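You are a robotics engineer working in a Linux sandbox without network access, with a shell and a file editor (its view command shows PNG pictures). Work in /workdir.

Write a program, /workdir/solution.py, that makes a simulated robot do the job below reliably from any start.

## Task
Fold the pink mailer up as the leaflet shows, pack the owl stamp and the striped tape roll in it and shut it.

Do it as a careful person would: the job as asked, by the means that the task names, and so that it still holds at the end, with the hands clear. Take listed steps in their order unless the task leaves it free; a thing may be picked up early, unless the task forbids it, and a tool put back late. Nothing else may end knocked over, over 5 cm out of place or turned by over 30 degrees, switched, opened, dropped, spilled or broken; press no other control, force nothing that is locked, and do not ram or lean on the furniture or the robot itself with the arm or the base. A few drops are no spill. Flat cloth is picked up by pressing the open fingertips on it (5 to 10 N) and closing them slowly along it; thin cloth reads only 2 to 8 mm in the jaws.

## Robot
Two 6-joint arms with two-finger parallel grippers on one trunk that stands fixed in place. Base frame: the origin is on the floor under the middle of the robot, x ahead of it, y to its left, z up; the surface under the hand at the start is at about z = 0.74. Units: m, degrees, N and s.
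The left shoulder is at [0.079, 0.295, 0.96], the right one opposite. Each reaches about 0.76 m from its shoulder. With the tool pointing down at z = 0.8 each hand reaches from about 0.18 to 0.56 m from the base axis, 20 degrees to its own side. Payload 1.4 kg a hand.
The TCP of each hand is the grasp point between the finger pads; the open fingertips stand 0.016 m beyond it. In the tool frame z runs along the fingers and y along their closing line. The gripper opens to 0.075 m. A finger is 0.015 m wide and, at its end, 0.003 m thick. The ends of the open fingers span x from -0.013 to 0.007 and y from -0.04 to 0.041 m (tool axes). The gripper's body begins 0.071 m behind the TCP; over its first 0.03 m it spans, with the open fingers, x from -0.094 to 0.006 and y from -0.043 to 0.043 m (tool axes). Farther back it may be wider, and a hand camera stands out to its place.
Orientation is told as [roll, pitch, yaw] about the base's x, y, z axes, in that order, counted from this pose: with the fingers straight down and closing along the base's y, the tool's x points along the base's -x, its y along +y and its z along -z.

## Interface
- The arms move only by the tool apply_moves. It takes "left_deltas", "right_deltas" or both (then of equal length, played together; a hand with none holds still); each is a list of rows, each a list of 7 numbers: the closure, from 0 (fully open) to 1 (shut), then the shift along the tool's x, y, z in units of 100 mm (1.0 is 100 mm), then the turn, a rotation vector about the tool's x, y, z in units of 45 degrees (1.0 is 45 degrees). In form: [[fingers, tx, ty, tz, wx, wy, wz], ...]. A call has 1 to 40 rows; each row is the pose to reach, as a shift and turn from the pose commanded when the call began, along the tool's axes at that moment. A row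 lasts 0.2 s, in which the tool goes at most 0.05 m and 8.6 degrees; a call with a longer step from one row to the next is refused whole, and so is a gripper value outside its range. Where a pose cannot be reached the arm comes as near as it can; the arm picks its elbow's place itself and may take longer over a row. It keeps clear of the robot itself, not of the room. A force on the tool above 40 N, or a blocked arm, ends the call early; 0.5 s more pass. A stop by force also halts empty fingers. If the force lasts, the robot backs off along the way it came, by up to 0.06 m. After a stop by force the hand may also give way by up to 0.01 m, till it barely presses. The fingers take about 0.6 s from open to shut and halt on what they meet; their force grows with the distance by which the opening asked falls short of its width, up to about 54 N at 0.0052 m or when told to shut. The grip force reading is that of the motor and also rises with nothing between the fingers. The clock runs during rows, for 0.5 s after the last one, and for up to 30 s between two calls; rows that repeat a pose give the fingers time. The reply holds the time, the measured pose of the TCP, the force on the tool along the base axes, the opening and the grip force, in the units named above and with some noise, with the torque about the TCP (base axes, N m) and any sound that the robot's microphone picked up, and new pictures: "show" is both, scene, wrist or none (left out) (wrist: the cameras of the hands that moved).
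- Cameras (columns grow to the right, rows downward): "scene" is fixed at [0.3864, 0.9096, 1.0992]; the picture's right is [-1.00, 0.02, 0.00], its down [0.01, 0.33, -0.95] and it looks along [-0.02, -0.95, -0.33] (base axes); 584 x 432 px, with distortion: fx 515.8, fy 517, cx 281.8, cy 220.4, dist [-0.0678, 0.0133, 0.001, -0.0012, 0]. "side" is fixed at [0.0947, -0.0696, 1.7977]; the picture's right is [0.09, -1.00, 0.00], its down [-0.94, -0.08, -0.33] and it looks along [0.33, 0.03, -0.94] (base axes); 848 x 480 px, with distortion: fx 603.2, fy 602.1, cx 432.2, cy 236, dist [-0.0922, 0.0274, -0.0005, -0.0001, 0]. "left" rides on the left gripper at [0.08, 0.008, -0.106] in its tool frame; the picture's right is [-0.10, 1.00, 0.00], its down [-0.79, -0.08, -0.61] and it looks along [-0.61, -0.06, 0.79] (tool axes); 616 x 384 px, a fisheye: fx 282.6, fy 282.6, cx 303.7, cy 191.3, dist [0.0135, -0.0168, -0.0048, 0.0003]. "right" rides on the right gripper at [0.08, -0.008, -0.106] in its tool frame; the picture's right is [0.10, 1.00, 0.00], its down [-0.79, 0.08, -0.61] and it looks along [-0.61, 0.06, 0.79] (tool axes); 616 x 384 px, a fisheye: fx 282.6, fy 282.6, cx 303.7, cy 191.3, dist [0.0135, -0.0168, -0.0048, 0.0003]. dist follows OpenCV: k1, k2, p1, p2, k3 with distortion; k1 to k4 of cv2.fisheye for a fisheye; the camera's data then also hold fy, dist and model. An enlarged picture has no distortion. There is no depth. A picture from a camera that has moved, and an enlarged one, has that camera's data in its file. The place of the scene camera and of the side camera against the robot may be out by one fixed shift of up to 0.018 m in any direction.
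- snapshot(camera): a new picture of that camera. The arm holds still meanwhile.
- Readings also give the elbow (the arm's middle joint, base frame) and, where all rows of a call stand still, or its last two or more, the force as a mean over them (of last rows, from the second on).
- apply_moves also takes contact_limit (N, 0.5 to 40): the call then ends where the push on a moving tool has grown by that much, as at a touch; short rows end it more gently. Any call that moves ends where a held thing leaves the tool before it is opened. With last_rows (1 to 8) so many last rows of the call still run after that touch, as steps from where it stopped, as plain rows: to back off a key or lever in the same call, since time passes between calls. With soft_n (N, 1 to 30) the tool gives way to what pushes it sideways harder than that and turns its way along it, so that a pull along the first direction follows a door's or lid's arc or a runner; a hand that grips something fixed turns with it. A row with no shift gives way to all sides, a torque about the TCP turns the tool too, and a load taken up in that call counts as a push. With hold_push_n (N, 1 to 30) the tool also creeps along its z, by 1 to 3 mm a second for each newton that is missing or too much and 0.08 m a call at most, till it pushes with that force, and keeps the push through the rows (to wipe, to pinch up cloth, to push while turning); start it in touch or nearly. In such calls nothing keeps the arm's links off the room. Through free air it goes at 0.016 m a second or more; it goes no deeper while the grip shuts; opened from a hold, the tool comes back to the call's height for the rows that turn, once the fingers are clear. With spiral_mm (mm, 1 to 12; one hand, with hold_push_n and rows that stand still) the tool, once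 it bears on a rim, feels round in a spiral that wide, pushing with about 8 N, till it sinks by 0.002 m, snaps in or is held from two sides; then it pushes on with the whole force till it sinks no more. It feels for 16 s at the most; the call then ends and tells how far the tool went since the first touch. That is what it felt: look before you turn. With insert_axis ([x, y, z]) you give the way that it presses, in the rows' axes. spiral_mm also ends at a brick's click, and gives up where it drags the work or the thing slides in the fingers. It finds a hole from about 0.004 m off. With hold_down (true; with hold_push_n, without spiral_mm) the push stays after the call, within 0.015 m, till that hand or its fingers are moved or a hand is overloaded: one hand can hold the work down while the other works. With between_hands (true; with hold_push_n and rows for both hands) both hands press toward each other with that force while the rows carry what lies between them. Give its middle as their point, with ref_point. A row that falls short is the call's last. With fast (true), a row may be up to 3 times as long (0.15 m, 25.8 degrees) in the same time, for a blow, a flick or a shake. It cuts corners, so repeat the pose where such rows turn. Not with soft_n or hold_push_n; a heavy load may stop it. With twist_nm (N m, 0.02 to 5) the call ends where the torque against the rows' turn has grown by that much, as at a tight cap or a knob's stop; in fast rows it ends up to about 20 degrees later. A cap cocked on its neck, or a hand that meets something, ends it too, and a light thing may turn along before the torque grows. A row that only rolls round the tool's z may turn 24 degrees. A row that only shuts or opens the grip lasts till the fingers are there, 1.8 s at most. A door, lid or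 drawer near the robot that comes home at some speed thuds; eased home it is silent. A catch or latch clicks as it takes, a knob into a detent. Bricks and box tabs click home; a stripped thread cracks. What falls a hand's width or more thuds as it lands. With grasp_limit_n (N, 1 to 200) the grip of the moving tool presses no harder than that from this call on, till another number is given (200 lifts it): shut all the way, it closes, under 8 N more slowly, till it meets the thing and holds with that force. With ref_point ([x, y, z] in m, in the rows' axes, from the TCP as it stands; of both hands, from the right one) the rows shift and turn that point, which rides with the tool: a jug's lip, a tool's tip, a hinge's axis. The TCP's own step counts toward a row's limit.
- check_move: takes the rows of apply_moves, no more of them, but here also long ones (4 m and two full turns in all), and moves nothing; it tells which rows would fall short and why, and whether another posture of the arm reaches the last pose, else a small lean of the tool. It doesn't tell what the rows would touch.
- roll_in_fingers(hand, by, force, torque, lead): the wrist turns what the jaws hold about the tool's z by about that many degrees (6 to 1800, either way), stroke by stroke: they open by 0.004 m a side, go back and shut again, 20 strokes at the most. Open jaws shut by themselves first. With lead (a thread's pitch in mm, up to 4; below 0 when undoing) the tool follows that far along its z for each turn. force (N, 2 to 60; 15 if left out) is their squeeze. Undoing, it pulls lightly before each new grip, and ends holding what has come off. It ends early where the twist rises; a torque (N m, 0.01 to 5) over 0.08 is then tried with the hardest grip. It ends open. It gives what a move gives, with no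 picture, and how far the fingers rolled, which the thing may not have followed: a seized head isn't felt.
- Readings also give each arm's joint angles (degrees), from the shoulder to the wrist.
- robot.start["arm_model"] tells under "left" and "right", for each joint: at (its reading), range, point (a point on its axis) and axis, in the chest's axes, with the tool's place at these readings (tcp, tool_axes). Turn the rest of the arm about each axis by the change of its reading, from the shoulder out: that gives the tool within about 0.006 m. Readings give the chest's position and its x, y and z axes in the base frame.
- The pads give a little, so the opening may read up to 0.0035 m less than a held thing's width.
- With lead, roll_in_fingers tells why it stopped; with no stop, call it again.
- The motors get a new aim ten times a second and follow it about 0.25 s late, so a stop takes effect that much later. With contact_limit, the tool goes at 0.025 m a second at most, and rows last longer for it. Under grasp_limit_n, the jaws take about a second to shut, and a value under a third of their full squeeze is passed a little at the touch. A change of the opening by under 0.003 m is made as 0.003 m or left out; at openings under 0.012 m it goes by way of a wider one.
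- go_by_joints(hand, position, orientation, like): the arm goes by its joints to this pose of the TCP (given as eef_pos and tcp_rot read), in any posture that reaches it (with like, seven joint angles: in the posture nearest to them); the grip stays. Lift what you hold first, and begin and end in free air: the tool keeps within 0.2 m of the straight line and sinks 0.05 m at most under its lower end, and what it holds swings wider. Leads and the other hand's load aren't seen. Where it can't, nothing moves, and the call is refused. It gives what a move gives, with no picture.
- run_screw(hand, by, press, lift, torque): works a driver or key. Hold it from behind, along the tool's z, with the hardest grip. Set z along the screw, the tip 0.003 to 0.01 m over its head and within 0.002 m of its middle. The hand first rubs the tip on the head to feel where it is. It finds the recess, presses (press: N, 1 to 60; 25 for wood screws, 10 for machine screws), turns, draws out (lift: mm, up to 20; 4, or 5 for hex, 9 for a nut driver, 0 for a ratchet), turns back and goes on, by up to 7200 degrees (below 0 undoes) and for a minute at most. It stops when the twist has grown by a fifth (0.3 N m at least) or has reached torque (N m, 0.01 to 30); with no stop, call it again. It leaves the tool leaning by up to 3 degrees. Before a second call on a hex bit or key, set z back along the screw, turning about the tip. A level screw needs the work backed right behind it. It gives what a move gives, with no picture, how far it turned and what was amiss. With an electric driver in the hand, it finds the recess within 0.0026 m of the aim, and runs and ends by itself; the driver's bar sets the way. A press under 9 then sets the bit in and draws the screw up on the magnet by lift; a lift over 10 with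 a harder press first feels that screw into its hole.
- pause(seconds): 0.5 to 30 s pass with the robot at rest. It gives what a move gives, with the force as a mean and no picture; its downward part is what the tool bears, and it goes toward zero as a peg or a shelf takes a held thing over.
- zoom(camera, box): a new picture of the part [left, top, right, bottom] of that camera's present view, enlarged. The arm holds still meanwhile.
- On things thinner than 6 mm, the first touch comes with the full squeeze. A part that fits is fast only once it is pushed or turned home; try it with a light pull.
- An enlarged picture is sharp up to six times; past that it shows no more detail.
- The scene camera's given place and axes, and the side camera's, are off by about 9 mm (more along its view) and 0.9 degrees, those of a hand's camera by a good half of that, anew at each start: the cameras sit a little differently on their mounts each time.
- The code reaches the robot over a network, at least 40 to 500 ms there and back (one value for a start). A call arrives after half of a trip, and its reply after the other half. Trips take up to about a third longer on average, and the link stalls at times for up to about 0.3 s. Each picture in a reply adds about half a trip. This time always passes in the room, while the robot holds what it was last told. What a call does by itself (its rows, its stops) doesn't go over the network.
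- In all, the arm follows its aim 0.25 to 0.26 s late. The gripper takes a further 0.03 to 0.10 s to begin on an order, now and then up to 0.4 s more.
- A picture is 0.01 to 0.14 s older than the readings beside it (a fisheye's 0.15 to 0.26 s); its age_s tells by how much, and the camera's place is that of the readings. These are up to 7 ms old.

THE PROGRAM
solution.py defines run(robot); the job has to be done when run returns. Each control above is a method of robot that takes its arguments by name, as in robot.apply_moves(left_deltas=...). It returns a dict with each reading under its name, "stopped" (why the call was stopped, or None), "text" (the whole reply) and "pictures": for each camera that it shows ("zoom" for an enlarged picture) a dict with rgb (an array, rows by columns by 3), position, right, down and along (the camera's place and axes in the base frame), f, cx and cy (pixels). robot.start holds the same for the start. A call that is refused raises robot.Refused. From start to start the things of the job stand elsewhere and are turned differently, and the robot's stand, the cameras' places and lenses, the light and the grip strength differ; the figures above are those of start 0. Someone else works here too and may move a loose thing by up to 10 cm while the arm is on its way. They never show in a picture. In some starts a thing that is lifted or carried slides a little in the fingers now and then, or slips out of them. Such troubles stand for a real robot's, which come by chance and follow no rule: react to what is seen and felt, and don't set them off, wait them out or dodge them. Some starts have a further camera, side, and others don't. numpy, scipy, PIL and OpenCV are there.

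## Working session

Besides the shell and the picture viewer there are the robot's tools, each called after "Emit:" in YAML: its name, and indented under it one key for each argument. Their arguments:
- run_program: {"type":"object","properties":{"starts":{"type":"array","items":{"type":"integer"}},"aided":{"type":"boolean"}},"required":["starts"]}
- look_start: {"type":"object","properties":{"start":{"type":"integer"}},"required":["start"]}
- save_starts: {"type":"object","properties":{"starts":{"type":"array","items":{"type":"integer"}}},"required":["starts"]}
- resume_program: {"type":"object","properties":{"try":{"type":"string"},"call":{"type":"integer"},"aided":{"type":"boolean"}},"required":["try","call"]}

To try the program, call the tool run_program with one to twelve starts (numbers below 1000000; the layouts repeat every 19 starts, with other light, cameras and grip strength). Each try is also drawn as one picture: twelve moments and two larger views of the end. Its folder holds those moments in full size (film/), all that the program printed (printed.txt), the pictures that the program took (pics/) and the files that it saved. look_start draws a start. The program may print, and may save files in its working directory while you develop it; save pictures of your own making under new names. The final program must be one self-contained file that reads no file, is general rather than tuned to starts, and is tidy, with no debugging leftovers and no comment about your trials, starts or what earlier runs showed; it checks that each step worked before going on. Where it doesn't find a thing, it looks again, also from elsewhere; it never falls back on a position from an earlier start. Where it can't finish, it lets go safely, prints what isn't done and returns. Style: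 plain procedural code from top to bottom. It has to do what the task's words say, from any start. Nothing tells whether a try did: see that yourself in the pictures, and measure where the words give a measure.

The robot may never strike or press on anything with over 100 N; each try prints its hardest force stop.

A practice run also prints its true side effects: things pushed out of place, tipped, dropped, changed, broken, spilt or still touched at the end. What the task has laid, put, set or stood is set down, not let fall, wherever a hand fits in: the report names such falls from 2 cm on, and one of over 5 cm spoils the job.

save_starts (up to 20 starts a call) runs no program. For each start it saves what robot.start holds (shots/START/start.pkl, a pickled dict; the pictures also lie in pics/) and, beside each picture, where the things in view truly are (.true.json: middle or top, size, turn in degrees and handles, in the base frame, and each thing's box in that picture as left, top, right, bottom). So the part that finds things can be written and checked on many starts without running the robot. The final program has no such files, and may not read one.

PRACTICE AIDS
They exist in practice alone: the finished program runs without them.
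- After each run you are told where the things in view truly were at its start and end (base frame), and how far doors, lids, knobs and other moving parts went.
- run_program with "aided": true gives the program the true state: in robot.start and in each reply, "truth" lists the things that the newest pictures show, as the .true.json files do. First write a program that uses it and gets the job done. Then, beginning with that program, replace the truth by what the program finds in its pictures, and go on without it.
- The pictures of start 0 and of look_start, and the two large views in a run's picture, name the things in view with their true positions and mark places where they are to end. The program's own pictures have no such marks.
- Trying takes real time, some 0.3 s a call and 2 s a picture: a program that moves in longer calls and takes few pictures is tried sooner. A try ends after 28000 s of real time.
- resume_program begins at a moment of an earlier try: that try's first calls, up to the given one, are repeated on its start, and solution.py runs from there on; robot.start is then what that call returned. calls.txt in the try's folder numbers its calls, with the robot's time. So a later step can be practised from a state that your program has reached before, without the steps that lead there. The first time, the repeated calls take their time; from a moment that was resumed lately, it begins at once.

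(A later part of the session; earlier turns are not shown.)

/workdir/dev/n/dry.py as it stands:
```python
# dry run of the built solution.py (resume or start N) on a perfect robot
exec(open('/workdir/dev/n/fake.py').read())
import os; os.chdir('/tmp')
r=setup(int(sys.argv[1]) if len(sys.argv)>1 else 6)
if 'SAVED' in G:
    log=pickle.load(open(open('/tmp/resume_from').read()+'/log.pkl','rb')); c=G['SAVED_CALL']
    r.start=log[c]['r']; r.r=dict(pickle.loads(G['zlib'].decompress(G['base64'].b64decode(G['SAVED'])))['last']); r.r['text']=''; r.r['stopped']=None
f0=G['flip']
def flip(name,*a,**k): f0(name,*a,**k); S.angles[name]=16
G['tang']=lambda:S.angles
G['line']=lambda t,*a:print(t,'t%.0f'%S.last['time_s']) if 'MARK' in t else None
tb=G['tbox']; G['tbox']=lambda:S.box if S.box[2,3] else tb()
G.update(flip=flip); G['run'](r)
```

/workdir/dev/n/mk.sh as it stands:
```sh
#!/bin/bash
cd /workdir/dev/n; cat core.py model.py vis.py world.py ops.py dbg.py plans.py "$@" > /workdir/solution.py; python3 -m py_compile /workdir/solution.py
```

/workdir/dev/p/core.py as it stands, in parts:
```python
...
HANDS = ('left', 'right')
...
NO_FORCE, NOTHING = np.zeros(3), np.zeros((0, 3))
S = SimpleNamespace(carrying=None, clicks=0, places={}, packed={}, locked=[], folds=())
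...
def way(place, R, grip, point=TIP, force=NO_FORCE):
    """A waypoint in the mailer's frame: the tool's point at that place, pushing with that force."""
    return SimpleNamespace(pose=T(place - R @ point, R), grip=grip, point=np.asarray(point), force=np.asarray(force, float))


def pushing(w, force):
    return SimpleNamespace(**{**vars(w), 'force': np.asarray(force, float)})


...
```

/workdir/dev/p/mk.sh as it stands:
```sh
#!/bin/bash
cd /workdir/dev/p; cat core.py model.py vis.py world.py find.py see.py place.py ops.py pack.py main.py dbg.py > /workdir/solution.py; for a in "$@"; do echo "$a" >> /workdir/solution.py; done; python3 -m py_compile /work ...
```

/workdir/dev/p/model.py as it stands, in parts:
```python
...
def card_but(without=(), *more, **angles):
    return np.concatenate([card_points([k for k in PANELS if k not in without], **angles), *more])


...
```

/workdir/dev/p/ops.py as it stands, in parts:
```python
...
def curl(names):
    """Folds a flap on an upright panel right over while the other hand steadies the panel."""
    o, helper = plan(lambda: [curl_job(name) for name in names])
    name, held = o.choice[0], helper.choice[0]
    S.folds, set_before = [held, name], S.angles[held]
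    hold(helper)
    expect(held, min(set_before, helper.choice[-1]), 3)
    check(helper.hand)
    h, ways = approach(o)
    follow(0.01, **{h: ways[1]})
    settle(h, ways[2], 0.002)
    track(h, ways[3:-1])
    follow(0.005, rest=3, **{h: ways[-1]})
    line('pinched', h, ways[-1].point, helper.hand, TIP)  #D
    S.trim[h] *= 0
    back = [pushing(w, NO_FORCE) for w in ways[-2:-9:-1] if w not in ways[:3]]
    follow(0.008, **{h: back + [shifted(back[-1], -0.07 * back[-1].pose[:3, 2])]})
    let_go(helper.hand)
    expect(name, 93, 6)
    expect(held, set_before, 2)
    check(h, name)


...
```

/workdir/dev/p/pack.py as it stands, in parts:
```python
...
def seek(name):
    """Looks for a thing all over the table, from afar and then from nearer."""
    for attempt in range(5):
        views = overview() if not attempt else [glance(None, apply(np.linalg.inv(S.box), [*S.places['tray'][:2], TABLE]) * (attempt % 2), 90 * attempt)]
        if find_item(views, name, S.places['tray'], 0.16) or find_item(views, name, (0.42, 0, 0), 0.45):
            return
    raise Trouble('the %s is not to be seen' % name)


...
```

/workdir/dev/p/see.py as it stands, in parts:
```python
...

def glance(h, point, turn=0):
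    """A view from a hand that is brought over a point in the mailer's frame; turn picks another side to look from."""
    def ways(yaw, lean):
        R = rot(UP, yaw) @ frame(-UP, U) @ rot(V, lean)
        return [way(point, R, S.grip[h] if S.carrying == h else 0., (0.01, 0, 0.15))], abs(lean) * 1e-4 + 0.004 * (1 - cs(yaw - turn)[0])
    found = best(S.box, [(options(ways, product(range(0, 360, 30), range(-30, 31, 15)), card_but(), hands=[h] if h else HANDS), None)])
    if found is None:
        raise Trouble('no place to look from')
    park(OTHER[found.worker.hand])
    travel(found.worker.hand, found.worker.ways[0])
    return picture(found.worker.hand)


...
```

```bash
cd /workdir/dev/p; cat vis.py world.py find.py
```

```text
# ---------------------------------------------------------------- pictures

def given_pose(pic):
    return T(pic['position'], Rot.from_matrix(np.c_[pic['right'], pic['down'], pic['along']]).as_matrix())


def project(pic, camera, points):
    X = (np.atleast_2d(points) - camera[:3, 3]) @ camera[:3, :3]
    if pic.get('model') == 'fisheye':
        r = np.hypot(X[:, 0], X[:, 1])
        angle = np.arctan2(r, X[:, 2])
        x, y = X[:, :2].T * angle * np.polyval([*pic['dist'][::-1], 1], angle ** 2) / np.maximum(r, 1e-9)
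    else:
        x, y = X[:, :2].T / np.maximum(X[:, 2], 1e-3)
        if 'dist' in pic:
            (k1, k2, p1, p2, k3), (x, y) = pic['dist'], np.clip([x, y], -1.5, 1.5)
            r2 = x * x + y * y
            s = np.polyval([k3, k2, k1, 1], r2)
            x, y = x * s + 2 * p1 * x * y + p2 * (r2 + 2 * x * x), y * s + p1 * (r2 + 2 * y * y) + 2 * p2 * x * y
    return np.c_[pic['cx'] + pic['f'] * x, pic['cy'] + pic.get('fy', pic['f']) * y]


def edge_normals(pic, camera, points, along):
    """Pixels of edge points, the edges' normals there, and how the pixels move with the points."""
    at = project(pic, camera, points)
    slopes = np.stack([(project(pic, camera, points + 1e-5 * e) - at) / 1e-5 for e in np.eye(3)], 2)
    t = np.einsum('nij,nj->ni', slopes, along)
    return at, np.c_[t[:, 1], -t[:, 0]] / (np.linalg.norm(t, axis=1)[:, None] + 1e-9), slopes


def sample(image, xy, how=cv2.INTER_LINEAR):
    xy = xy.astype(np.float32)
    return cv2.remap(image, xy[..., 0], xy[..., 1], how, borderMode=cv2.BORDER_REPLICATE)


def covered(frames, eye, points, own, reach=0.995, grow=0.002):
    """Which sight lines from the eye pass through a panel other than their own."""
    hit = np.zeros(len(points), bool)
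    for i, (name, p) in enumerate(PANELS.items()):
        M = frames[name]
        e, X = (eye - M[:3, 3]) @ M[:3, :3], (points - M[:3, 3]) @ M[:3, :3]
        t = (HALF - e[2]) / (X[:, 2] - e[2] + 1e-12)
        Q = e[:2] + t[:, None] * (X[:, :2] - e[:2])
        hit |= ((Q @ p.normals.T - p.limits).max(1) < grow) & (t > 0) & (t < reach) & (own != i)
    return hit


def behind_arms(view, points):
    """Which points the arms hide from a camera."""
    eye = view.camera[:3, 3]
    sight = points - eye
    far = np.linalg.norm(sight, axis=1)[:, None]
    B, r = view.arms - eye, np.tile(BALL_RADII, 2)
    ahead = sight / far @ B.T
    return ((np.sum(B * B, 1) - ahead ** 2 < r * r) & (ahead > r + 0.06) & (ahead < far)).any(1)


def visible_edges(view, box, angles, panels=None):
    frames, eye = panel_frames(box, angles), view.camera[:3, 3]
    M = np.array(list(frames.values()))[EDGE_PANEL]
    P, along, normal = np.einsum('nij,nj->ni', M[:, :3, :3], EDGE_POINTS) + M[:, :3, 3], np.einsum('nij,nj->ni', M[:, :3, :3], EDGE_ALONG), M[:, :3, 2]
    sight = (eye - P) / np.linalg.norm(eye - P, axis=1)[:, None]
    facing = np.sum(sight * normal, 1)
    P += normal * np.sign(facing)[:, None] * HALF
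    fold = np.array([0, *[angles[k] for k in HINGES]])[EDGE_CREASE]
    at = project(view.pic, view.camera, P)
    keep = (np.abs(facing) > 0.12) & ((EDGE_CREASE == 0) | (fold > 50) & (facing < 0)) & (sight @ view.camera[:3, 2] < -0.3)
    keep &= ((at > 3) & (at < np.array(view.pic['rgb'].shape[1::-1]) - 4)).all(1)
    i = np.flatnonzero(keep if panels is None else keep & panels[EDGE_PANEL])
    i = i[~covered(frames, eye, P[i], EDGE_PANEL[i]) & ~behind_arms(view, P[i])]
    P, out = P[i], np.cross(along[i], normal[i])
    at, n, slopes = edge_normals(view.pic, view.camera, P, along[i])
    n *= np.sign(np.einsum('ni,nij,nj->n', n, slopes, out))[:, None]
    return SimpleNamespace(points=P, at=at, normal=n, slopes=slopes, panel=EDGE_PANEL[i], crease=EDGE_CREASE[i] > 0, frames=frames,
                           free=~covered(frames, eye, P + out * 0.006, EDGE_PANEL[i], 10, 0.001))


def features(pic):
    """Brightness, blueness, how pink a pixel is, and whether it shows the robot."""
    plain = 'dist' in pic
    im = cv2.GaussianBlur(pic['rgb'].astype(np.float32), (0, 0), 0.7 if plain else 1.2)
    logs = np.log(im + 6)
    red, blue = logs[..., 0] - logs[..., 1], logs[..., 2] - logs[..., 1]
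    pink = ramp(blue, -0.2, -0.08) * np.maximum(ramp(red, 0.1, 0.16), ramp(im[..., 0], 235, 247)) * ramp(red, 0.85, 0.7) * ramp(im[..., 0], 60, 85)
    dark = ((im[..., 0] < 110) & (red < 0.24) & (blue > -0.17)).astype(np.uint8)
    dark = cv2.dilate(cv2.morphologyEx(dark, cv2.MORPH_OPEN, np.ones((5, 5) if plain else (9, 9), np.uint8)), np.ones((7, 7), np.uint8))
    return np.dstack([logs.mean(2), blue, pink, dark]).astype(np.float32)


def ramp(x, low, high):
    return np.clip((x - low) / (high - low), 0, 1)


def match_edges(view, e, reach, outline_only=False):
    """Offset along each edge's normal to the likeliest border of a pink face, and its weight."""
    s, along = np.arange(-reach - 4, reach + 4.01, 0.5), np.c_[-e.normal[:, 1], e.normal[:, 0]]
    strips = sum(sample(view.features, (e.at + k * along)[:, None] + s[:, None] * e.normal[:, None]) for k in (-1.2, 0, 1.2)) / 3

    def at(k):
        return strips[:, 8 + k:strips.shape[1] - 8 + k]

    change, s = at(2) - at(-2), s[8:-8]
    step = np.hypot(change[..., 0], 1.5 * change[..., 1])
    peak = np.pad((step[:, 1:-1] >= step[:, :-2]) & (step[:, 1:-1] > step[:, 2:]), ((0, 0), (1, 1)))
    score = peak * ramp(step, 0.04, 0.16) * np.minimum(at(-4), at(-7))[..., 2] * (np.maximum(at(0), at(4))[..., 3] < 0.3)
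    score = score * np.where(e.free[:, None], 1 - 0.8 * np.maximum(at(5), at(8))[..., 2], 0. if outline_only else 1.)
    score *= np.exp(-0.5 * (s / (0.7 * reach)) ** 2)
    k, row = np.clip(score.argmax(1), 1, len(s) - 2), np.arange(len(score))
    a, b, c = step[row, k - 1], step[row, k], step[row, k + 1]
    return s[k] + 0.5 * np.clip(0.5 * (a - c) / np.minimum(a - 2 * b + c, -1e-6), -1, 1), score[row, k] * (score[row, k] > 0.12)


FINGER_OUTLINE = np.array([(6.5, 19.57, -40), (6.5, 13.33, -25), (6.5, 7.83, -12), (6.5, 6.34, -5), (6.5, 5.53, 0), (6.5, 4.06, 8), (6.5, 3.01, 14),
                           (6.5, 2.55, 16), (6.5, 0, 16), (-4.56, 0, 16), (-11.84, 0, 8), (-18.36, 0, 0), (-24.85, 0, -10), (-31.31, 0, -20)]) / 1000


def find_mount(h, reply):
    """Where a hand's camera sits on its tool, from the outline of the open fingers, and how much of it fits."""
    pic = reply['pictures'][h]
    given = np.linalg.inv(reading(h, reply)) @ given_pose(pic)
    P, along = [], []
    for s in (-1, 1):
        outline = (FINGER_OUTLINE + HALF_OPEN * V) * [1, s, 1]
        for a, b, n in zip(outline, outline[1:], [5, 5, 4, 3, 4, 4, 1, 2, 3, 3, 3, 3, 3]):
            P += [a + (b - a) * t for t in (np.arange(n) + 0.5) / n]
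            along += [(a - b) * s] * n
    P, red = np.array(P), cv2.GaussianBlur(pic['rgb'][..., 0].astype(np.float32), (0, 0), 0.7)
    prior, x, mount = np.diag(np.repeat([0.004, 0.006], 3) ** -2), np.zeros(6), given
    for reach in (20, 14, 10, 6, 4, 3, 3):
        at, normal, slopes = edge_normals(pic, mount, P, np.array(along))
        s = np.arange(-reach - 1, reach + 1.01, 0.25)
        strips = sample(red, at[:, None] + s[:, None] * normal[:, None], cv2.INTER_CUBIC)
        step = (strips[:, 8:] - strips[:, :-8]) * (strips[:, :-8] < 140)
        offset, found = s[4:-4][step.argmax(1)], step.max(1) > 25
        g = np.einsum('ni,nij->nj', normal, slopes)
        J, dx = -np.c_[g, np.cross(P - mount[:3, 3], g)], np.zeros(6)
        for i in range(6):
            w = found / (1 + ((offset - J @ dx) / max(0.6, reach / 4 * (3 - i))) ** 2)
            dx = np.linalg.solve(J.T @ (J * w[:, None]) + prior, J.T @ (w * offset) - prior @ x)
        x += dx
        mount = nudged(given, x)
    return mount, np.mean(found & (np.abs(offset - J @ dx) < 0.7))


def nudged(M, x):
    return T(M[:3, 3] + x[:3], rotv(x[3:6]) @ M[:3, :3])


# ---------------------------------------------------------------- keeping track

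SLOTS = {name: slice(6 * i, 6 * i + 6) for i, name in enumerate(('box', 'left', 'right', 'scene', 'side'))}
FIRST_HINGE = 30
STATES = FIRST_HINGE + len(HINGES)
ROUGH = 50


def set_up(robot):
    """The filter holds the mailer's place and folds, the arms' joint offsets and the fixed cameras' errors."""
    S.robot, S.last = robot, robot.start
    read_arms(robot.start)
    S.command = {h: reading(h) for h in HANDS}
    S.grip = {h: float(np.clip(1 - robot.start[h + '_opening'] / (2 * HALF_OPEN), 0, 1)) for h in HANDS}
    S.fixed = {k: pic for k, pic in robot.start['pictures'].items() if k not in HANDS}
    S.angles, S.offset = dict.fromkeys(HINGES, 0.), {k: np.zeros(6) for k in list(SLOTS)[1:]}
    S.box, S.holding, S.things = T([0.4, 0.1, TABLE], rot(UP, -90)), dict.fromkeys(HANDS), cKDTree(NOTHING)
    S.seen_at, S.trim = {h: joints(h) for h in HANDS}, {h: np.zeros(6) for h in HANDS}
    S.mount = {h: find_mount(h, robot.start)[0] for h in HANDS}
    arm, camera = np.radians([0.8, 0.8, 0.8, 2.5, 2.5, 3.5]), np.repeat([0.012, np.radians(0.8)], 3)
    S.spread = np.diag(np.r_[0.02, 0.02, 0.002, 1e-4, 1e-4, 0.05, arm, arm, camera, camera, np.full(len(HINGES), 0.002)] ** 2)


def loosen(shift, turn):
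    """The mailer may have slid by about this much."""
    S.spread[[0, 1, 5], [0, 1, 5]] += np.array([shift, shift, np.radians(turn)]) ** 2


def expect(name, angle, spread):
    i = FIRST_HINGE + HINGES.index(name)
    S.spread[i, :] = S.spread[:, i] = 0
    S.spread[i, i], S.angles[name] = np.radians(spread) ** 2, float(angle)


def place_camera(view):
    if view.name in HANDS:
        camera = true_pose(view.name, view.reply) @ S.mount[view.name]
    else:
        camera, fixed = given_pose(view.pic), S.offset[view.name]
        camera = nudged(camera, fixed)
    view.camera = nudged(camera, view.error)


def view_of(name, pic, reply):
    arms = [balls(h, joints(h, reply) + S.offset[h], 1 - reply[h + '_opening'] / (2 * HALF_OPEN))[0] for h in HANDS]
    view = SimpleNamespace(name=name, pic=pic, reply=reply, features=features(pic), error=np.zeros(6), guess=None, arms=np.concatenate(arms))
    place_camera(view)
    return view


def picture(name, middle=(0, 0.02, 0.03), radius=0.2):
    """A new view; that of a fixed camera is enlarged round a point in the mailer's frame."""
    if name in HANDS:
        return view_of(name, note(S.robot.snapshot(camera=name))['pictures'][name], S.last)
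    pic, point = S.fixed[name], apply(S.box, middle)
    size = np.array(pic['rgb'].shape[1::-1])
    half = np.minimum(pic['f'] * radius / np.linalg.norm(point - pic['position']) * size / size[1], size / 2)
    centre = np.clip(project(pic, nudged(given_pose(pic), S.offset[name]), point)[0], half, size - half)
    return view_of(name, note(S.robot.zoom(camera=name, box=[int(x) for x in (*centre - half, *centre + half)]))['pictures']['zoom'], S.last)


def edge_rows(view, reach, columns, own):
    """The misfits of the mailer's edges in a view, and how they change with what the filter holds."""
    e = visible_edges(view, S.box, S.angles)
    if not len(e.points):
        return None
    scale = np.clip(np.median(np.linalg.norm(e.slopes, axis=(1, 2))) / 1800, 0.6, 2)
    if reach > ROUGH:
        seen = project(view.pic, S.box @ view.guess, e.points) if view.guess is not None else e.at
        offset, weight = np.sum((seen - e.at) * e.normal, 1), np.full(len(seen), 0.2 * (view.guess is not None))
    else:
        offset, weight = match_edges(view, e, max(3, int(reach * scale)), reach > 10)
    g, P = np.einsum('ni,nij->nj', e.normal, e.slopes), e.points
    J = np.zeros((len(P), columns))
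    J[:, SLOTS['box']] = np.c_[g, np.cross(P - S.box[:3, 3], g)]
    J[:, own] = J[:, SLOTS[view.name]] = -np.c_[g, np.cross(P - view.camera[:3, 3], g)]
    if view.name in HANDS:
        _, axes, points = fk(view.name, joints(view.name, view.reply) + S.offset[view.name])
        J[:, SLOTS[view.name]] = np.array([-np.cross(P - p, g) @ a for a, p in zip(axes[0], points[0])]).T
    for k, name in enumerate(HINGES):
        M, p = e.frames[name], PANELS[name]
        J[:, FIRST_HINGE + k] = MOVES_WITH[e.panel, k] * (np.cross(P - apply(M, p.hinge), g) @ M[:3, :3] @ p.axis)
    noise = np.hypot(0.6, np.linalg.norm(g, axis=1) * np.where(e.crease, 0.0012, 0.0005))
    return J, offset, weight, noise, np.maximum(noise * 1.5, reach * scale / 5), e.panel


def observe(views, reaches=(14, 9, 6, 4, 3)):
    """One filter update from some views; gives the share of the expected edges that were found."""
    for view in views:
        if view.name in HANDS:
            h, q = view.name, joints(view.name, view.reply)
            moved, S.seen_at[h] = min(np.linalg.norm(q - S.seen_at[h]), 90), q
            S.spread[SLOTS[h], SLOTS[h]] += np.diag(np.radians(np.array([0.3, 0.5, 0.5, 1, 1, 1]) * (0.03 + moved / 150)) ** 2)
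    n, own = STATES + 6 * len(views), [slice(STATES + 6 * j, STATES + 6 * j + 6) for j in range(len(views))]
    prior = np.diag(np.r_[np.zeros(STATES), np.tile(np.repeat([0.0003, 0.001], 3), len(views)) ** -2])
    prior[:STATES, :STATES] = np.linalg.inv(S.spread)
    x = np.zeros(n)
    for reach in reaches:
        rows = [r for r in (edge_rows(view, reach, n, slot) for view, slot in zip(views, own)) if r]
        if not rows:
            return 0.
        (J, offset, weight, noise, tolerance, panel), dx = map(np.concatenate, zip(*rows)), np.zeros(n)
        for i in range(6):
            w = weight / (1 + ((offset - J @ dx) / (tolerance * max(1, 3 - i))) ** 2) ** 2 / noise ** 2 / 6
            information = J.T @ (J * w[:, None]) + prior
            dx = np.linalg.solve(information, J.T @ (w * offset) - prior @ x)
        x += dx
        S.box = nudged(S.box, dx)
        for name in S.offset:
            S.offset[name] = S.offset[name] + (np.degrees if name in HANDS else np.asarray)(dx[SLOTS[name]])
        for name, change in zip(HINGES, np.degrees(dx[FIRST_HINGE:])):
            S.angles[name] += change
        for view, slot in zip(views, own):
            view.error = view.error + dx[slot]
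            place_camera(view)
    spread = np.linalg.inv(information)[:STATES, :STATES]
    S.spread = (spread + spread.T) / 2
    return np.mean((weight > 0) & (np.abs(offset - J @ dx) < 2 * noise))


def agreement(view, angles, name):
    """How much of a flap's outline shows in a view if the folds stand at these angles."""
    e = visible_edges(view, S.box, angles, MOVES_WITH[:, HINGES.index(name)])
    if not len(e.points):
        return 0.
    offset, weight = match_edges(view, e, 4)
    return np.sum(weight * np.exp(-0.5 * (offset / 2.5) ** 2))


def scan(views, name, low, high):
    """Finds a fold's angle within a range; gives how much of the flap's outline speaks for it."""
    angles = np.arange(low, high + 0.1, 2.)
    scores = [sum(agreement(view, {**S.angles, name: a}, name) for view in views) for a in angles]
    expect(name, angles[np.argmax(scores)], 3)
    D.scan = ' '.join('%d' % x for x in scores[::2])  #D
    return max(scores)


# ---------------------------------------------------------------- finding things

def cue(view, colour):
    """A picture that is 1 where a colour shows, -1 where another does and 0 where the robot is in the way."""
    pic = view.pic
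    logs = np.log(cv2.GaussianBlur(pic['rgb'].astype(np.float32), (0, 0), 0.8) + 6)
    tones = logs - logs[..., 1:2] * [1, 0, 1]
    wood = tones[(tones[..., 0] - tones[..., 2] > 0.4) & (tones[..., 0] + tones[..., 2] < 0.24) & (tones[..., 1] > 4.2)]
    red, light, blue = np.moveaxis(tones - np.median(np.r_[wood[::7], np.tile([0.31, 4.9, -0.32], (100, 1))], 0), 2, 0)
    ink = ramp(cv2.morphologyEx(light, cv2.MORPH_BLACKHAT, np.ones((45, 45))), 0.45, 0.8) * ramp(np.abs(red), 0.45, 0.35)
    timber = ramp(blue, 0.2, 0.08) * ramp(red, 0.35, 0.25) * ramp(light, -1.2, -0.8)
    glare = ramp(pic['rgb'][..., 0].astype(np.float32), 240, 250) * ramp(pic['rgb'][..., 1].astype(np.float32), 235, 225)
    share = {'pink': ramp(blue, 0.2, 0.3) * np.maximum(ramp(red, -0.14, -0.06), glare) * ramp(red, 0.56, 0.44) * ramp(light, -1.4, -1.1),
             'white': ramp(blue, 0.08, 0.18) * ramp(red, -0.04, -0.12) * ramp(red, -0.5, -0.4) * ramp(light, -0.8, -0.5),
             'teal': ramp(red, -0.34, -0.5) * ramp(light, -1.4, -1.1),
             'wood': timber,
             'wood against ink': (1 - ink) * (1 + timber) / 2}[colour]
    _, blobs = cv2.connectedComponents(view.features[..., 3].astype(np.uint8))
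    hidden = (np.isin(blobs, np.r_[blobs[0], blobs[-1], blobs[:, 0], blobs[:, -1]]) & (blobs > 0)).astype(np.uint8)
    ahead = (view.arms - view.camera[:3, 3]) @ view.camera[:3, 2]
    for at, radius, far in zip(project(pic, view.camera, view.arms), np.tile(BALL_RADII, 2), ahead):
        if far > radius + 0.1:
            cv2.circle(hidden, tuple(int(x) for x in at), int(pic['f'] * (radius + 0.008) / far), 1, -1)
    hidden[[0, -1]] = hidden[:, [0, -1]] = 1
    return ((2 * share - 1) * (1 - hidden)).astype(np.float32)


def flat_pose(x, y, yaw):
    return T([x, y, TABLE], rot(UP, yaw))


def flat_place(M):
    return np.array([*M[:2, 3], (np.degrees(np.arctan2(M[1, 0], M[0, 0])) + 270) % 360 - 270])


def laid_out(dots, places):
    """Where a thing's dots are at each of some places (x, y, yaw) on the table."""
    c, s = cs(places[:, 2:])
    return np.stack([places[:, :1] + c * dots[:, 0] - s * dots[:, 1], places[:, 1:2] + s * dots[:, 0] + c * dots[:, 1], TABLE + dots[:, 2] + 0 * c], -1)


def shown(view, image, points):
    return sample(image, project(view.pic, view.camera, points.reshape(-1, 3)).reshape(len(points), -1, 2))


def shape_scores(views, cues, shape, places):
    """For each view and place, how well the shape's inner dots show its colour and its outer dots don't."""
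    points = laid_out(np.r_[shape.inside, shape.outside], places)
    weights = np.r_[[1 / len(shape.inside)] * len(shape.inside), [-1 / max(1, len(shape.outside))] * len(shape.outside)]
    return np.array([shown(view, image, points) @ weights for view, image in zip(views, cues)]) / np.abs(weights).sum()


def locate(views, shape, middle, span, count=1500):
    """The place (x, y, yaw) within a span where a shape shows best, and its score in each view."""
    dice, cues = np.random.default_rng(0), [cue(view, shape.colour) for view in views]
    places, spread = np.r_[[middle], middle + span * dice.uniform(-1, 1, (count, 3))], np.array(span) / count ** (1 / 3)
    for keep in (100, 40, 20, 12, 8, 5, 4, 3, 1):
        scores = shape_scores(views, cues, shape, places)
        top = np.argsort(-scores.sum(0), kind='stable')[:keep]
        found = places[top[0]], scores[:, top[0]]
        places = np.r_[places[top], np.repeat(places[top], 400 // keep, 0) + spread * dice.normal(size=(400 // keep * keep, 3))]
        spread = spread * 0.7
    return found


def grid(xs, ys, zs):
    return np.array(list(product(xs, ys, zs)), float)


def border(half_x, half_y, z, count=9):
    t = np.linspace(-1, 1, count)
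    return np.r_[grid(t * half_x, (-half_y, half_y), [z]), grid((-half_x, half_x), t * half_y, [z])]


def ring(radius, z):
    return np.c_[radius * np.array(cs(np.arange(0, 360, 15))).T, np.full(24, z)]


def make_shapes():
    """For each thing its colour, dots that show it, dots that do not, and points on its body."""
    face = grid(np.linspace(-0.018, 0.018, 13), np.linspace(-0.0225, 0.0225, 16), [0.023])
    owl = (np.hypot(face[:, 0], np.minimum(face[:, 1] + 0.006, 0)) < 0.0105) & (face[:, 1] < 0.0145)
    eyes = np.abs(face[:, 1] - 0.008) < 0.004
    easel = T([0, 0, 0], rot(V, -LEAFLET[2]))
    page = [apply(easel, np.concatenate([border(LEAFLET[0] / 2 + m, LEAFLET[1] / 2 + m, 0) for m in margins]) + LEAFLET[0] / 2 * U)
            for margins in ((-0.005, -0.015, -0.05), (0.008, 0.03))]
    shapes = {'owl stamp': ('wood against ink', face[~owl], face[owl & ~eyes], np.r_[border(0.021, 0.025, 0.004), border(0.021, 0.025, 0.022)]),
              'tape roll': ('teal', np.r_[ring(0.0175, 0.022), ring(0.0225, 0.022)], np.r_[ring(0.013, 0.022), ring(0.007, 0.022)],
                            np.r_[ring(0.024, 0.004), ring(0.024, 0.022)]),
              'tray': ('white', np.r_[border(0.055, 0.085, 0.007), border(0.042, 0.075, 0.004)], np.r_[border(0.068, 0.098, 0.002), border(0.08, 0.11, 0)],
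                       np.r_[border(0.06, 0.09, 0.002, 25), border(0.06, 0.09, 0.008, 25)]),
              'leaflet': ('white', *page, apply(easel, grid(np.linspace(0, LEAFLET[0], 25), np.linspace(-0.5, 0.5, 40) * LEAFLET[1], [0])))}
    return {k: SimpleNamespace(colour=colour, inside=inside, outside=outside, body=body) for k, (colour, inside, outside, body) in shapes.items()}


def mailer_shape(without=()):
    """The mailer as it is folded now; what lies flat is ringed by bare table."""
    frames, inside, outside = panel_frames(np.eye(4), S.angles), [], []
    for name in PANELS:
        if name not in without:
            inside.append(apply(frames[name], PANELS[name].dots[::17]))
    M = np.array(list(frames.values()))[EDGE_PANEL]
    rim = np.cross(EDGE_ALONG, UP)
    for by, dots in ((-0.004, inside), (0.008, outside)):
        P = np.einsum('nij,nj->ni', M[:, :3, :3], EDGE_POINTS + by * rim) + M[:, :3, 3]
        keep = (EDGE_CREASE == 0) & ~np.isin(EDGE_PANEL, [list(PANELS).index(k) for k in without])
        if by > 0:
            keep &= (P[:, 2] < 0.004) & ~covered(frames, np.array([0, 0, 5.]), P - 0.004 * UP, -1, 1)
        dots.append(P[keep][::6])
    return SimpleNamespace(colour='pink', inside=np.concatenate(inside), outside=outside[0] if len(outside[0]) > 20 else outside[0][:0])


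LEAFLET = (0.3, 0.42, 60)
SHAPES = make_shapes()


def find_mailer(views, span, count=1500, without=()):
    """Searches for the mailer round its last known place, in all views and then in each, and takes that into the filter."""
    shape = mailer_shape(without)
    place, _ = locate(views, shape, flat_place(S.box), span, count)
    S.box, top = flat_pose(*place), 0.
    for view in views:
        own, (score,) = locate([view], shape, place, (0.06, 0.06, 8), 600)
        view.guess = np.linalg.inv(flat_pose(*own)) @ view.camera if score > 0.4 else None
        top = max(top, score)
    loosen(0.03, 6)
    return top, observe([view for view in views if view.guess is not None], (200, 100, 14, 9, 6, 4, 3))


def table_edge(views):
    """How far ahead the table begins: the nearest strip from which on the views show wood or card."""
    xs, ys = np.arange(S.box[0, 3], 0.1, -0.005), np.linspace(-0.25, 0.4, 60)
    strips = grid(xs, ys, [TABLE]).reshape(len(xs), -1, 3)
    votes = np.concatenate([shown(view, np.maximum(cue(view, 'wood'), cue(view, 'pink')), strips) for view in views], 1)
    bare = (votes > 0.5).sum(1) <= (votes < -0.5).sum(1)
    return xs[np.argmax(np.r_[bare[1:], True])]
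```

```bash
cd /workdir/dev/p; python3 - <<'E'
s=open('ops.py').read()
s=s.replace("back = [pushing(w, NO_FORCE) for w in ways[-2:-9:-1] if w not in ways[:3]]","back = [pushing(w, NO_FORCE) for w in ways[3:-1][:-8:-1]]")
open('ops.py','w').write(s)
E
export OMP_NUM_THREADS=1 OPENBLAS_NUM_THREADS=1; ./mk.sh; V=1 timeout 550 python3 dry.py 6 2>&1 | tail -90
```

```text
=== start 6
  go left room 23/23 cost 1 [11 59 68 44 86 -3] flip_ways left back ear 0.078 -1 -10
== MARK lift the back ears cpu0 t20
  move [0.419 0.116 -105] -> [0.383 0.136 -105] room 23 cost 0/0 n15 from 7 cost 1
  go left room 54/54 cost 0 [21 59 67 54 90 66] drag_ways 60 1 0
  go left room 21/21 cost 0 [37 71 44 66 93 22] flip_ways right back ear 0.078 1 0
== MARK lift the back ears cpu1 t54
  go left room 51/32 cost 0 [20 61 64 55 90 5] press_ways [-0.03 0.083 0] [1 0 0] 0.6 1 0 17
  go right room 32/32 cost 11 [23 48 108 -8 56 47] sweep_ways right back ear 0.078 45 0 -90 165
== MARK fold the back ears cpu2 t94
  move [0.384 0.135 -104.998] -> [0.382 0.089 -114.004] room 29 cost 15/11 n32 from None
  go left room 73/73 cost 0 [36 48 82 36 96 20] carry_ways right back ear 0.078 1 -15
  go right room 29/29 cost 1 [39 67 51 58 99 62] press_ways [0.03 0.083 0] [1 0 0] 0.6 1 10 17
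  go left room 59/29 cost 14 [-3 66 70 40 41 23] sweep_ways left back ear 0.078 45 30 30 165
== MARK fold the back ears cpu12 t165
  go left room 49/49 cost 2 [2 34 117 12 80 -20] flip_ways left inner wall -0.028 -1 -20
== MARK lift the front and side flaps cpu12 t186
  go right room 21/21 cost 2 [60 44 97 18 91 -7] flip_ways front wall 0.045 -1 -20
== MARK lift the front and side flaps cpu12 t209
  move [0.382 0.089 -114.004] -> [0.401 0.152 -105.09] room 38 cost 4/0 n7 from 16 cost 14
  go left room 91/91 cost 0 [21 47 85 34 88 -3] carry_ways left back ear 0.078 -1 15
  go left room 38/38 cost 4 [50 48 89 37 98 34] flip_ways right inner wall -0.028 1 10
== MARK lift the front and side flaps cpu13 t243
  move [0.401 0.152 -105.09] -> [0.402 0.159 -127.532] room 40 cost 2/0 n93 from None
  go left room 82/82 cost 0 [11 44 89 32 88 -4] carry_ways left back ear 0.078 -1 15
  go right room 40/40 cost 2 [27 71 53 61 52 59] raise_ways right back ear -1 36 76 87
== MARK crease the back wall cpu15 t316
  move [0.402 0.159 -127.532] -> [0.41 0.125 -131.973] room 23 cost 13/12 n50 from None
  go left room 93/93 cost 0 [13 44 86 36 83 -24] carry_ways left back ear 0.078 -1 -30
  go right room 26/23 cost 2 [49 68 49 64 110 91] press_ways [0.04 0.032 0] [1 0 0] 0.6 1 20 17
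  go left room 37/23 cost 11 [-15 35 154 -38 54 73] sweep_ways front wall -0.045 45 0 60 134
== MARK fold the front wall up cpu32 t420
  go right room 26/19 cost 4 [58 45 87 18 96 8] clamp_ways front wall 0.04 -1 30 12 84
  go left room 19/19 cost 0 [-11 58 75 72 72 33] curl_ways left front ear -0.086 0.033 -1 30
== MARK fold the front ears in cpu32 t472
  move [0.41 0.125 -131.973] -> [0.418 0.123 -98.375] room 49 cost 5/0 n12 from 8 cost 17
  go left room 49/49 cost 0 [39 24 120 35 90 -93] carry_ways front wall 0.04 1 0
  go left room 49/49 cost 5 [6 29 119 33 45 -93] clamp_ways front wall -0.04 1 -45 12 84
  go right room 53/49 cost 0 [47 23 135 -19 67 -26] curl_ways right front ear -0.086 0.033 1 45
== MARK fold the front ears in cpu36 t539
  go right room 43/40 cost 4 [35 58 61 47 87 35] raise_ways right back ear -1 36 76 87
  go left room 40/40 cost 5 [-22 38 116 9 51 -16] side_ways left -0.014 -1 -30 30
  go left room 45/40 cost 0 [8 27 108 45 90 89] press_ways [-0.083 -0.025 0.064] [0 1 0] 0.75 1 0 15
== MARK lock the sides cpu38 t622
  go left room 20/18 cost 7 [16 28 152 -60 97 4] clamp_ways left outer wall 0.02 -1 60 10
  go right room 19/18 cost 8 [25 27 141 -22 78 43] side_ways right -0.028 1 20 30
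  go right room 48/18 cost 2 [48 45 76 47 107 55] press_ways [0.083 -0.025 0.064] [1 0 0] 1.0 1 20 15
== MARK lock the sides cpu39 t703
  move [0.418 0.123 -98.375] -> [0.41 0.125 -131.973] room 33 cost 2/0 n249 from 12 cost 8
  go left room 49/49 cost 0 [41 36 101 42 91 -57] carry_ways front wall 0.04 1 0
  go right room 26/33 cost 2 [20 36 108 27 78 -55] pick_ways owl stamp 0 -15
  go right room 33/33 cost 2 [51 64 57 45 91 3] put_ways owl stamp 0.028 -0.003 1 -15 0
END cpu43 ['lock the sides'] troubles 0
MARK end t756
Traceback (most recent call last):
  File "/workdir/dev/p/dry.py", line 41, in <module>
    G['run'](Fake(n)); print('sim %.0f real %.0f'%(S.last['time_s'],time.time()-t0),flush=True)
    ~~~~~~~~^^^^^^^^^
  File "<string>", line 1977, in run
  File "<string>", line 1903, in run
  File "<string>", line 1870, in insist
  File "<string>", line 1847, in pack
  File "<string>", line 998, in glance
  File "<string>", line 262, in options
  File "<string>", line 997, in ways
KeyError: None
```

```bash
cd /workdir/dev/p; python3 - <<'E'
s=open('see.py').read()
s=s.replace("def glance(h, point, turn=0):","def glance(point, turn=0):")
s=s.replace("return [way(point, R, S.grip[h] if S.carrying == h else 0., (0.01, 0, 0.15))]","return [way(point, R, 0., (0.01, 0, 0.15))]")
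s=s.replace(", card_but(), hands=[h] if h else HANDS), None)])",", card_but()), None)])")
open('see.py','w').write(s)
s=open('pack.py').read()
s=s.replace("glance(None, ","glance(")
open('pack.py','w').write(s)
E
export OMP_NUM_THREADS=1 OPENBLAS_NUM_THREADS=1; ./mk.sh; V=1 timeout 550 python3 dry.py 6 2>&1 | tail -32
```

```text
== MARK fold the front ears in cpu38 t539
  go right room 43/40 cost 4 [35 58 61 47 87 35] raise_ways right back ear -1 36 76 87
  go left room 40/40 cost 5 [-22 38 116 9 51 -16] side_ways left -0.014 -1 -30 30
  go left room 45/40 cost 0 [8 27 108 45 90 89] press_ways [-0.083 -0.025 0.064] [0 1 0] 0.75 1 0 15
== MARK lock the sides cpu39 t622
  go left room 20/18 cost 7 [16 28 152 -60 97 4] clamp_ways left outer wall 0.02 -1 60 10
  go right room 19/18 cost 8 [25 27 141 -22 78 43] side_ways right -0.028 1 20 30
  go right room 48/18 cost 2 [48 45 76 47 107 55] press_ways [0.083 -0.025 0.064] [1 0 0] 1.0 1 20 15
== MARK lock the sides cpu41 t703
  move [0.418 0.123 -98.375] -> [0.41 0.125 -131.973] room 33 cost 2/0 n249 from 12 cost 8
  go left room 49/49 cost 0 [41 36 101 42 91 -57] carry_ways front wall 0.04 1 0
  go right room 26/33 cost 2 [20 36 108 27 78 -55] pick_ways owl stamp 0 -15
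  go right room 33/33 cost 2 [51 64 57 45 91 3] put_ways owl stamp 0.028 -0.003 1 -15 0
== MARK pack the stamp and the tape cpu48 t768
  go right room 25/24 cost 3 [1 28 126 18 61 -73] pick_ways tape roll 340 -30
  go right room 24/24 cost 8 [51 63 62 25 91 3] put_ways tape roll -0.028 -0.003 1 -30 0
== MARK pack the stamp and the tape cpu53 t813
  move [0.41 0.125 -131.973] -> [0.373 0.112 -84.366] room 31 cost 4/0 n67 from None
  go left room 49/49 cost 0 [39 24 120 35 90 -93] carry_ways front wall 0.04 1 0
  go left room 31/31 cost 4 [5 24 93 61 60 102] clamp_ways tuck flap -0.02 1 30 2 180
  go right room 43/31 cost 0 [21 48 74 36 32 -60] curl_ways right lid wing 0.174 0.038 1 60
== MARK fold the lid wings cpu58 t874
  go right room 57/40 cost 7 [33 40 73 31 38 -42] clamp_ways tuck flap 0.02 1 -60 2 180
  go left room 40/40 cost 0 [-9 38 89 59 60 86] curl_ways left lid wing 0.174 0.038 -1 30
== MARK fold the lid wings cpu58 t922
  go left room 19/19 cost 4 [23 31 72 64 62 -57] bend_ways 0.04 -1 30 75
== MARK fold the tuck flap cpu58 t976
  go left room 17/17 cost 3 [6 31 89 67 58 103] close_ways -0.015 1 -30 0.045
== MARK shut the lid cpu60 t1015
END cpu60 ['shut the lid'] troubles 0
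MARK end t1021
sim 1021 real 60
```

```bash
cd /workdir/dev/p; export OMP_NUM_THREADS=1 OPENBLAS_NUM_THREADS=1; (nohup python3 dry.py 0 1 2 3 4 5 7 8 9 10 11 12 13 14 15 16 17 18 > /tmp/dryA.txt 2>&1 &) ; sleep 2
```

```text
(no output)
```

Emit:
run_program:
  starts: [6]
  aided: true

```text
start 6: the program ran to its end; ended at 370 s after 221 calls; force stops 0; side effects: none; picture: runs/052_start6/film.png
truly, at the start (base frame, m): pink mailer middle [0.419, 0.116, 0.741], turned -105.0 degrees; owl stamp middle [0.41, -0.171, 0.753], turned 165.0 degrees; pink mailer inside top [0.423, 0.115, 0.743], turned -105.0 degrees; striped tape roll middle [0.383, -0.249, 0.753], turned -20.0 degrees; order tray middle [0.397, -0.209, 0.744], turned 160.0 degrees; pink mailer right inner wall middle [0.371, -0.067, 0.741], turned to -0.0 degrees (shut 90.0, open 0.0); pink mailer right wall top middle [0.38, -0.034, 0.741], turned to -0.0 degrees (shut 90.0, open 0.0); pink mailer front wall middle [0.339, 0.137, 0.741], turned to 0.0 degrees (shut 90.0, open 0.0); pink mailer right outer wall middle [0.388, 0.0, 0.741], turned to -0.0 degrees (shut 90.0, open 0.0); pink mailer right front ear middle [0.313, 0.032, 0.741], turned to -0.0 degrees (shut 90.0, open 0.0); pink mailer left front ear middle [0.367, 0.24, 0.741], turned to -0.0 degrees (shut 90.0, open 0.0); pink mailer right back ear middle [0.471, -0.009, 0.741], turned to 0.0 degrees (shut 90.0, open 0.0); pink mailer left outer wall middle [0.449, 0.232, 0.741], turned to -0.0 degrees (shut 90.0, open 0.0); pink mailer right lid wing middle [0.552, -0.023, 0.741], turned to 0.0 degrees (shut 90.0, open 0.0); pink mailer left wall top middle [0.458, 0.266, 0.741], turned to -0.0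 degrees (shut 90.0, open 0.0); pink mailer back wall middle [0.499, 0.095, 0.741], turned to -0.0 degrees (shut 90.0, open 0.0)
truly, at the end (base frame, m): pink mailer middle [0.393, 0.13, 0.742], turned -103.0 degrees; owl stamp middle [0.41, -0.171, 0.753], turned 165.0 degrees; pink mailer inside top [0.397, 0.129, 0.743], turned -103.0 degrees; striped tape roll middle [0.383, -0.249, 0.753], turned -20.0 degrees; order tray middle [0.397, -0.209, 0.744], turned 160.0 degrees
truly, parts that move: pink mailer right inner wall turns from 90 (shut) to 0 (open) degrees: -0 at the start, -0 to -0 on the way, -0 at the end; pink mailer right wall top turns from 90 (shut) to 0 (open) degrees: -0 at the start, -0 to -0 on the way, -0 at the end; pink mailer front wall turns from 90 (shut) to 0 (open) degrees: 0 at the start, 0 to 0 on the way, -0 at the end; pink mailer right outer wall turns from 90 (shut) to 0 (open) degrees: -0 at the start, -0 to 0.1 on the way, 0 at the end; pink mailer right front ear turns from 90 (shut) to 0 (open) degrees: -0 at the start, -0 to -0 on the way, -0 at the end; pink mailer left front ear turns from 90 (shut) to 0 (open) degrees: -0 at the start, -0 to 0.1 on the way, 0.1 at the end; pink mailer right back ear turns from 90 (shut) to 0 (open) degrees: 0 at the start, 0 to 92.4 on the way, 47.8 at the end; pink mailer left outer wall turns from 90 (shut) to 0 (open) degrees: -0 at the start, -0 to 0.1 on the way, 0 at the end
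 75.7 4.1] F[-0.8 -0 -0.6] o0.0 box 393,130,-103,0
184 see r,sc,l 0.76 e[17 3 -0] rbe:47/47.1 [60] t302 box 393,130,-103,0 rbe=47.1
184 == MARK fold the back ears cpu19 t302 box 393,130,-103,0 lbe=17.5 rbe=47.1
  go left room 54/51 cost 1 [19 56 71 42 91 6] press_ways [-0.03 0.083 0] [1 0 0] 0.6 1 10 17
187 see l 0.98 e[17 4 -0]   t310 box 393,130,-103,0
190 hold t316 l[-29.7 80.5 1.3] F[-0.2 -0.4 -18.1] o30.6 box 393,130,-103,0
  go right room 56/51 cost 11 [22 51 95 4 55 45] sweep_ways right back ear 0.078 45 0 -90 165
192 see r 0.10 e[17 4 -0]   t321 box 393,130,-103,0
194 see r,sc,l 0.10 e[17 4 -0]   t321 box 393,130,-103,0
197 t [118 78 34] t327 r[119.4 77.2 32.6] F[-1.4 0.2 -0.9] o0.0 box 393,130,-103,0 rbe=54.3
198 t [113 78 39] t328 r[112.7 77.4 36.4] F[-0.9 0.3 -0.1] o0.0 box 393,130,-103,0 rbe=65.2
199 t [102 78 31] t330 r[101.6 77.5 28.2] F[-0.8 0.2 0.6] o0.0 box 393,130,-103,0 rbe=71.8
200 t [98 78 33] t331 r[96.6 76.8 31.4] F[-0.1 0.1 1.2] o0.0 box 393,130,-103,0 rbe=80.5
201 t [93 78 34] t332 r[90.5 77.6 36.4] F[-0.1 0.1 1] o0.0 box 393,130,-103,0 rbe=89.8
202 t [89 78 35] t333 r[84.1 79 41] F[-0.3 0 0.3] o0.0 box 393,130,-103,0 rbe=52.7
203 t [84 78 35] t334 r[80.3 77.5 42] F[-0.5 -0 -0.7] o0.0 box 393,130,-103,0 rbe=50.2
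204 t [80 78 35] t335 r[79.5 76.5 35.2] F[-0.7 0.1 -1] o0.0 box 393,130,-103,0
205 t [75 78 34] t336 r[76 77.2 31.6] F[-0.5 -0.1 -0.9] o0.0 box 393,130,-103,0
206 t [71 78 32] t338 r[72.7 77.7 28] F[-0.9 -0 -0.8] o0.0 box 393,130,-103,0
207 t [67 78 30] t338 r[69.6 75.4 24.9] F[-1 0.1 -0.8] o0.0 box 393,130,-103,0
208 t [63 78 27] t339 r[66 75.6 22.9] F[-1.2 0.1 -1] o0.0 box 393,130,-103,0
209 t [60 78 24] t341 r[63.1 76.2 18.6] F[-1.2 0.2 -1] o0.0 box 393,130,-103,0
210 t [57 78 20] t342 r[60.5 77.1 15.3] F[-1.4 0.3 -1.3] o0.0 box 393,130,-103,0
211 t [55 78 16] t343 r[57.7 77.4 11.7] F[-1.1 0.1 -1.3] o0.0 box 393,130,-103,0
212 t [53 78 12] t344 r[57.9 76.4 4] F[-0.9 0.1 -0.8] o0.0 box 393,130,-103,0
217 see r,sc,l 0.76 e[17 4 -0] rbe:47/47.8 [59] t353 box 393,130,-103,0 rbe=47.8
217 == MARK fold the back ears cpu21 t353 box 393,130,-103,0 lbe=17.4 rbe=47.8
Stopped: could not fold the back ears. Still to do: fold the back ears, lift the front and side flaps, crease the back wall, fold the front wall up, fold the front ears in, lock the sides, pack the stamp and the tape, fold the lid wings, fold the tuck flap, shut the lid.
END cpu21 ['fold the back ears'] troubles 0
221 MARK end t370 box 393,130,-103,0 lbe=17.4 rbe=47.8
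```

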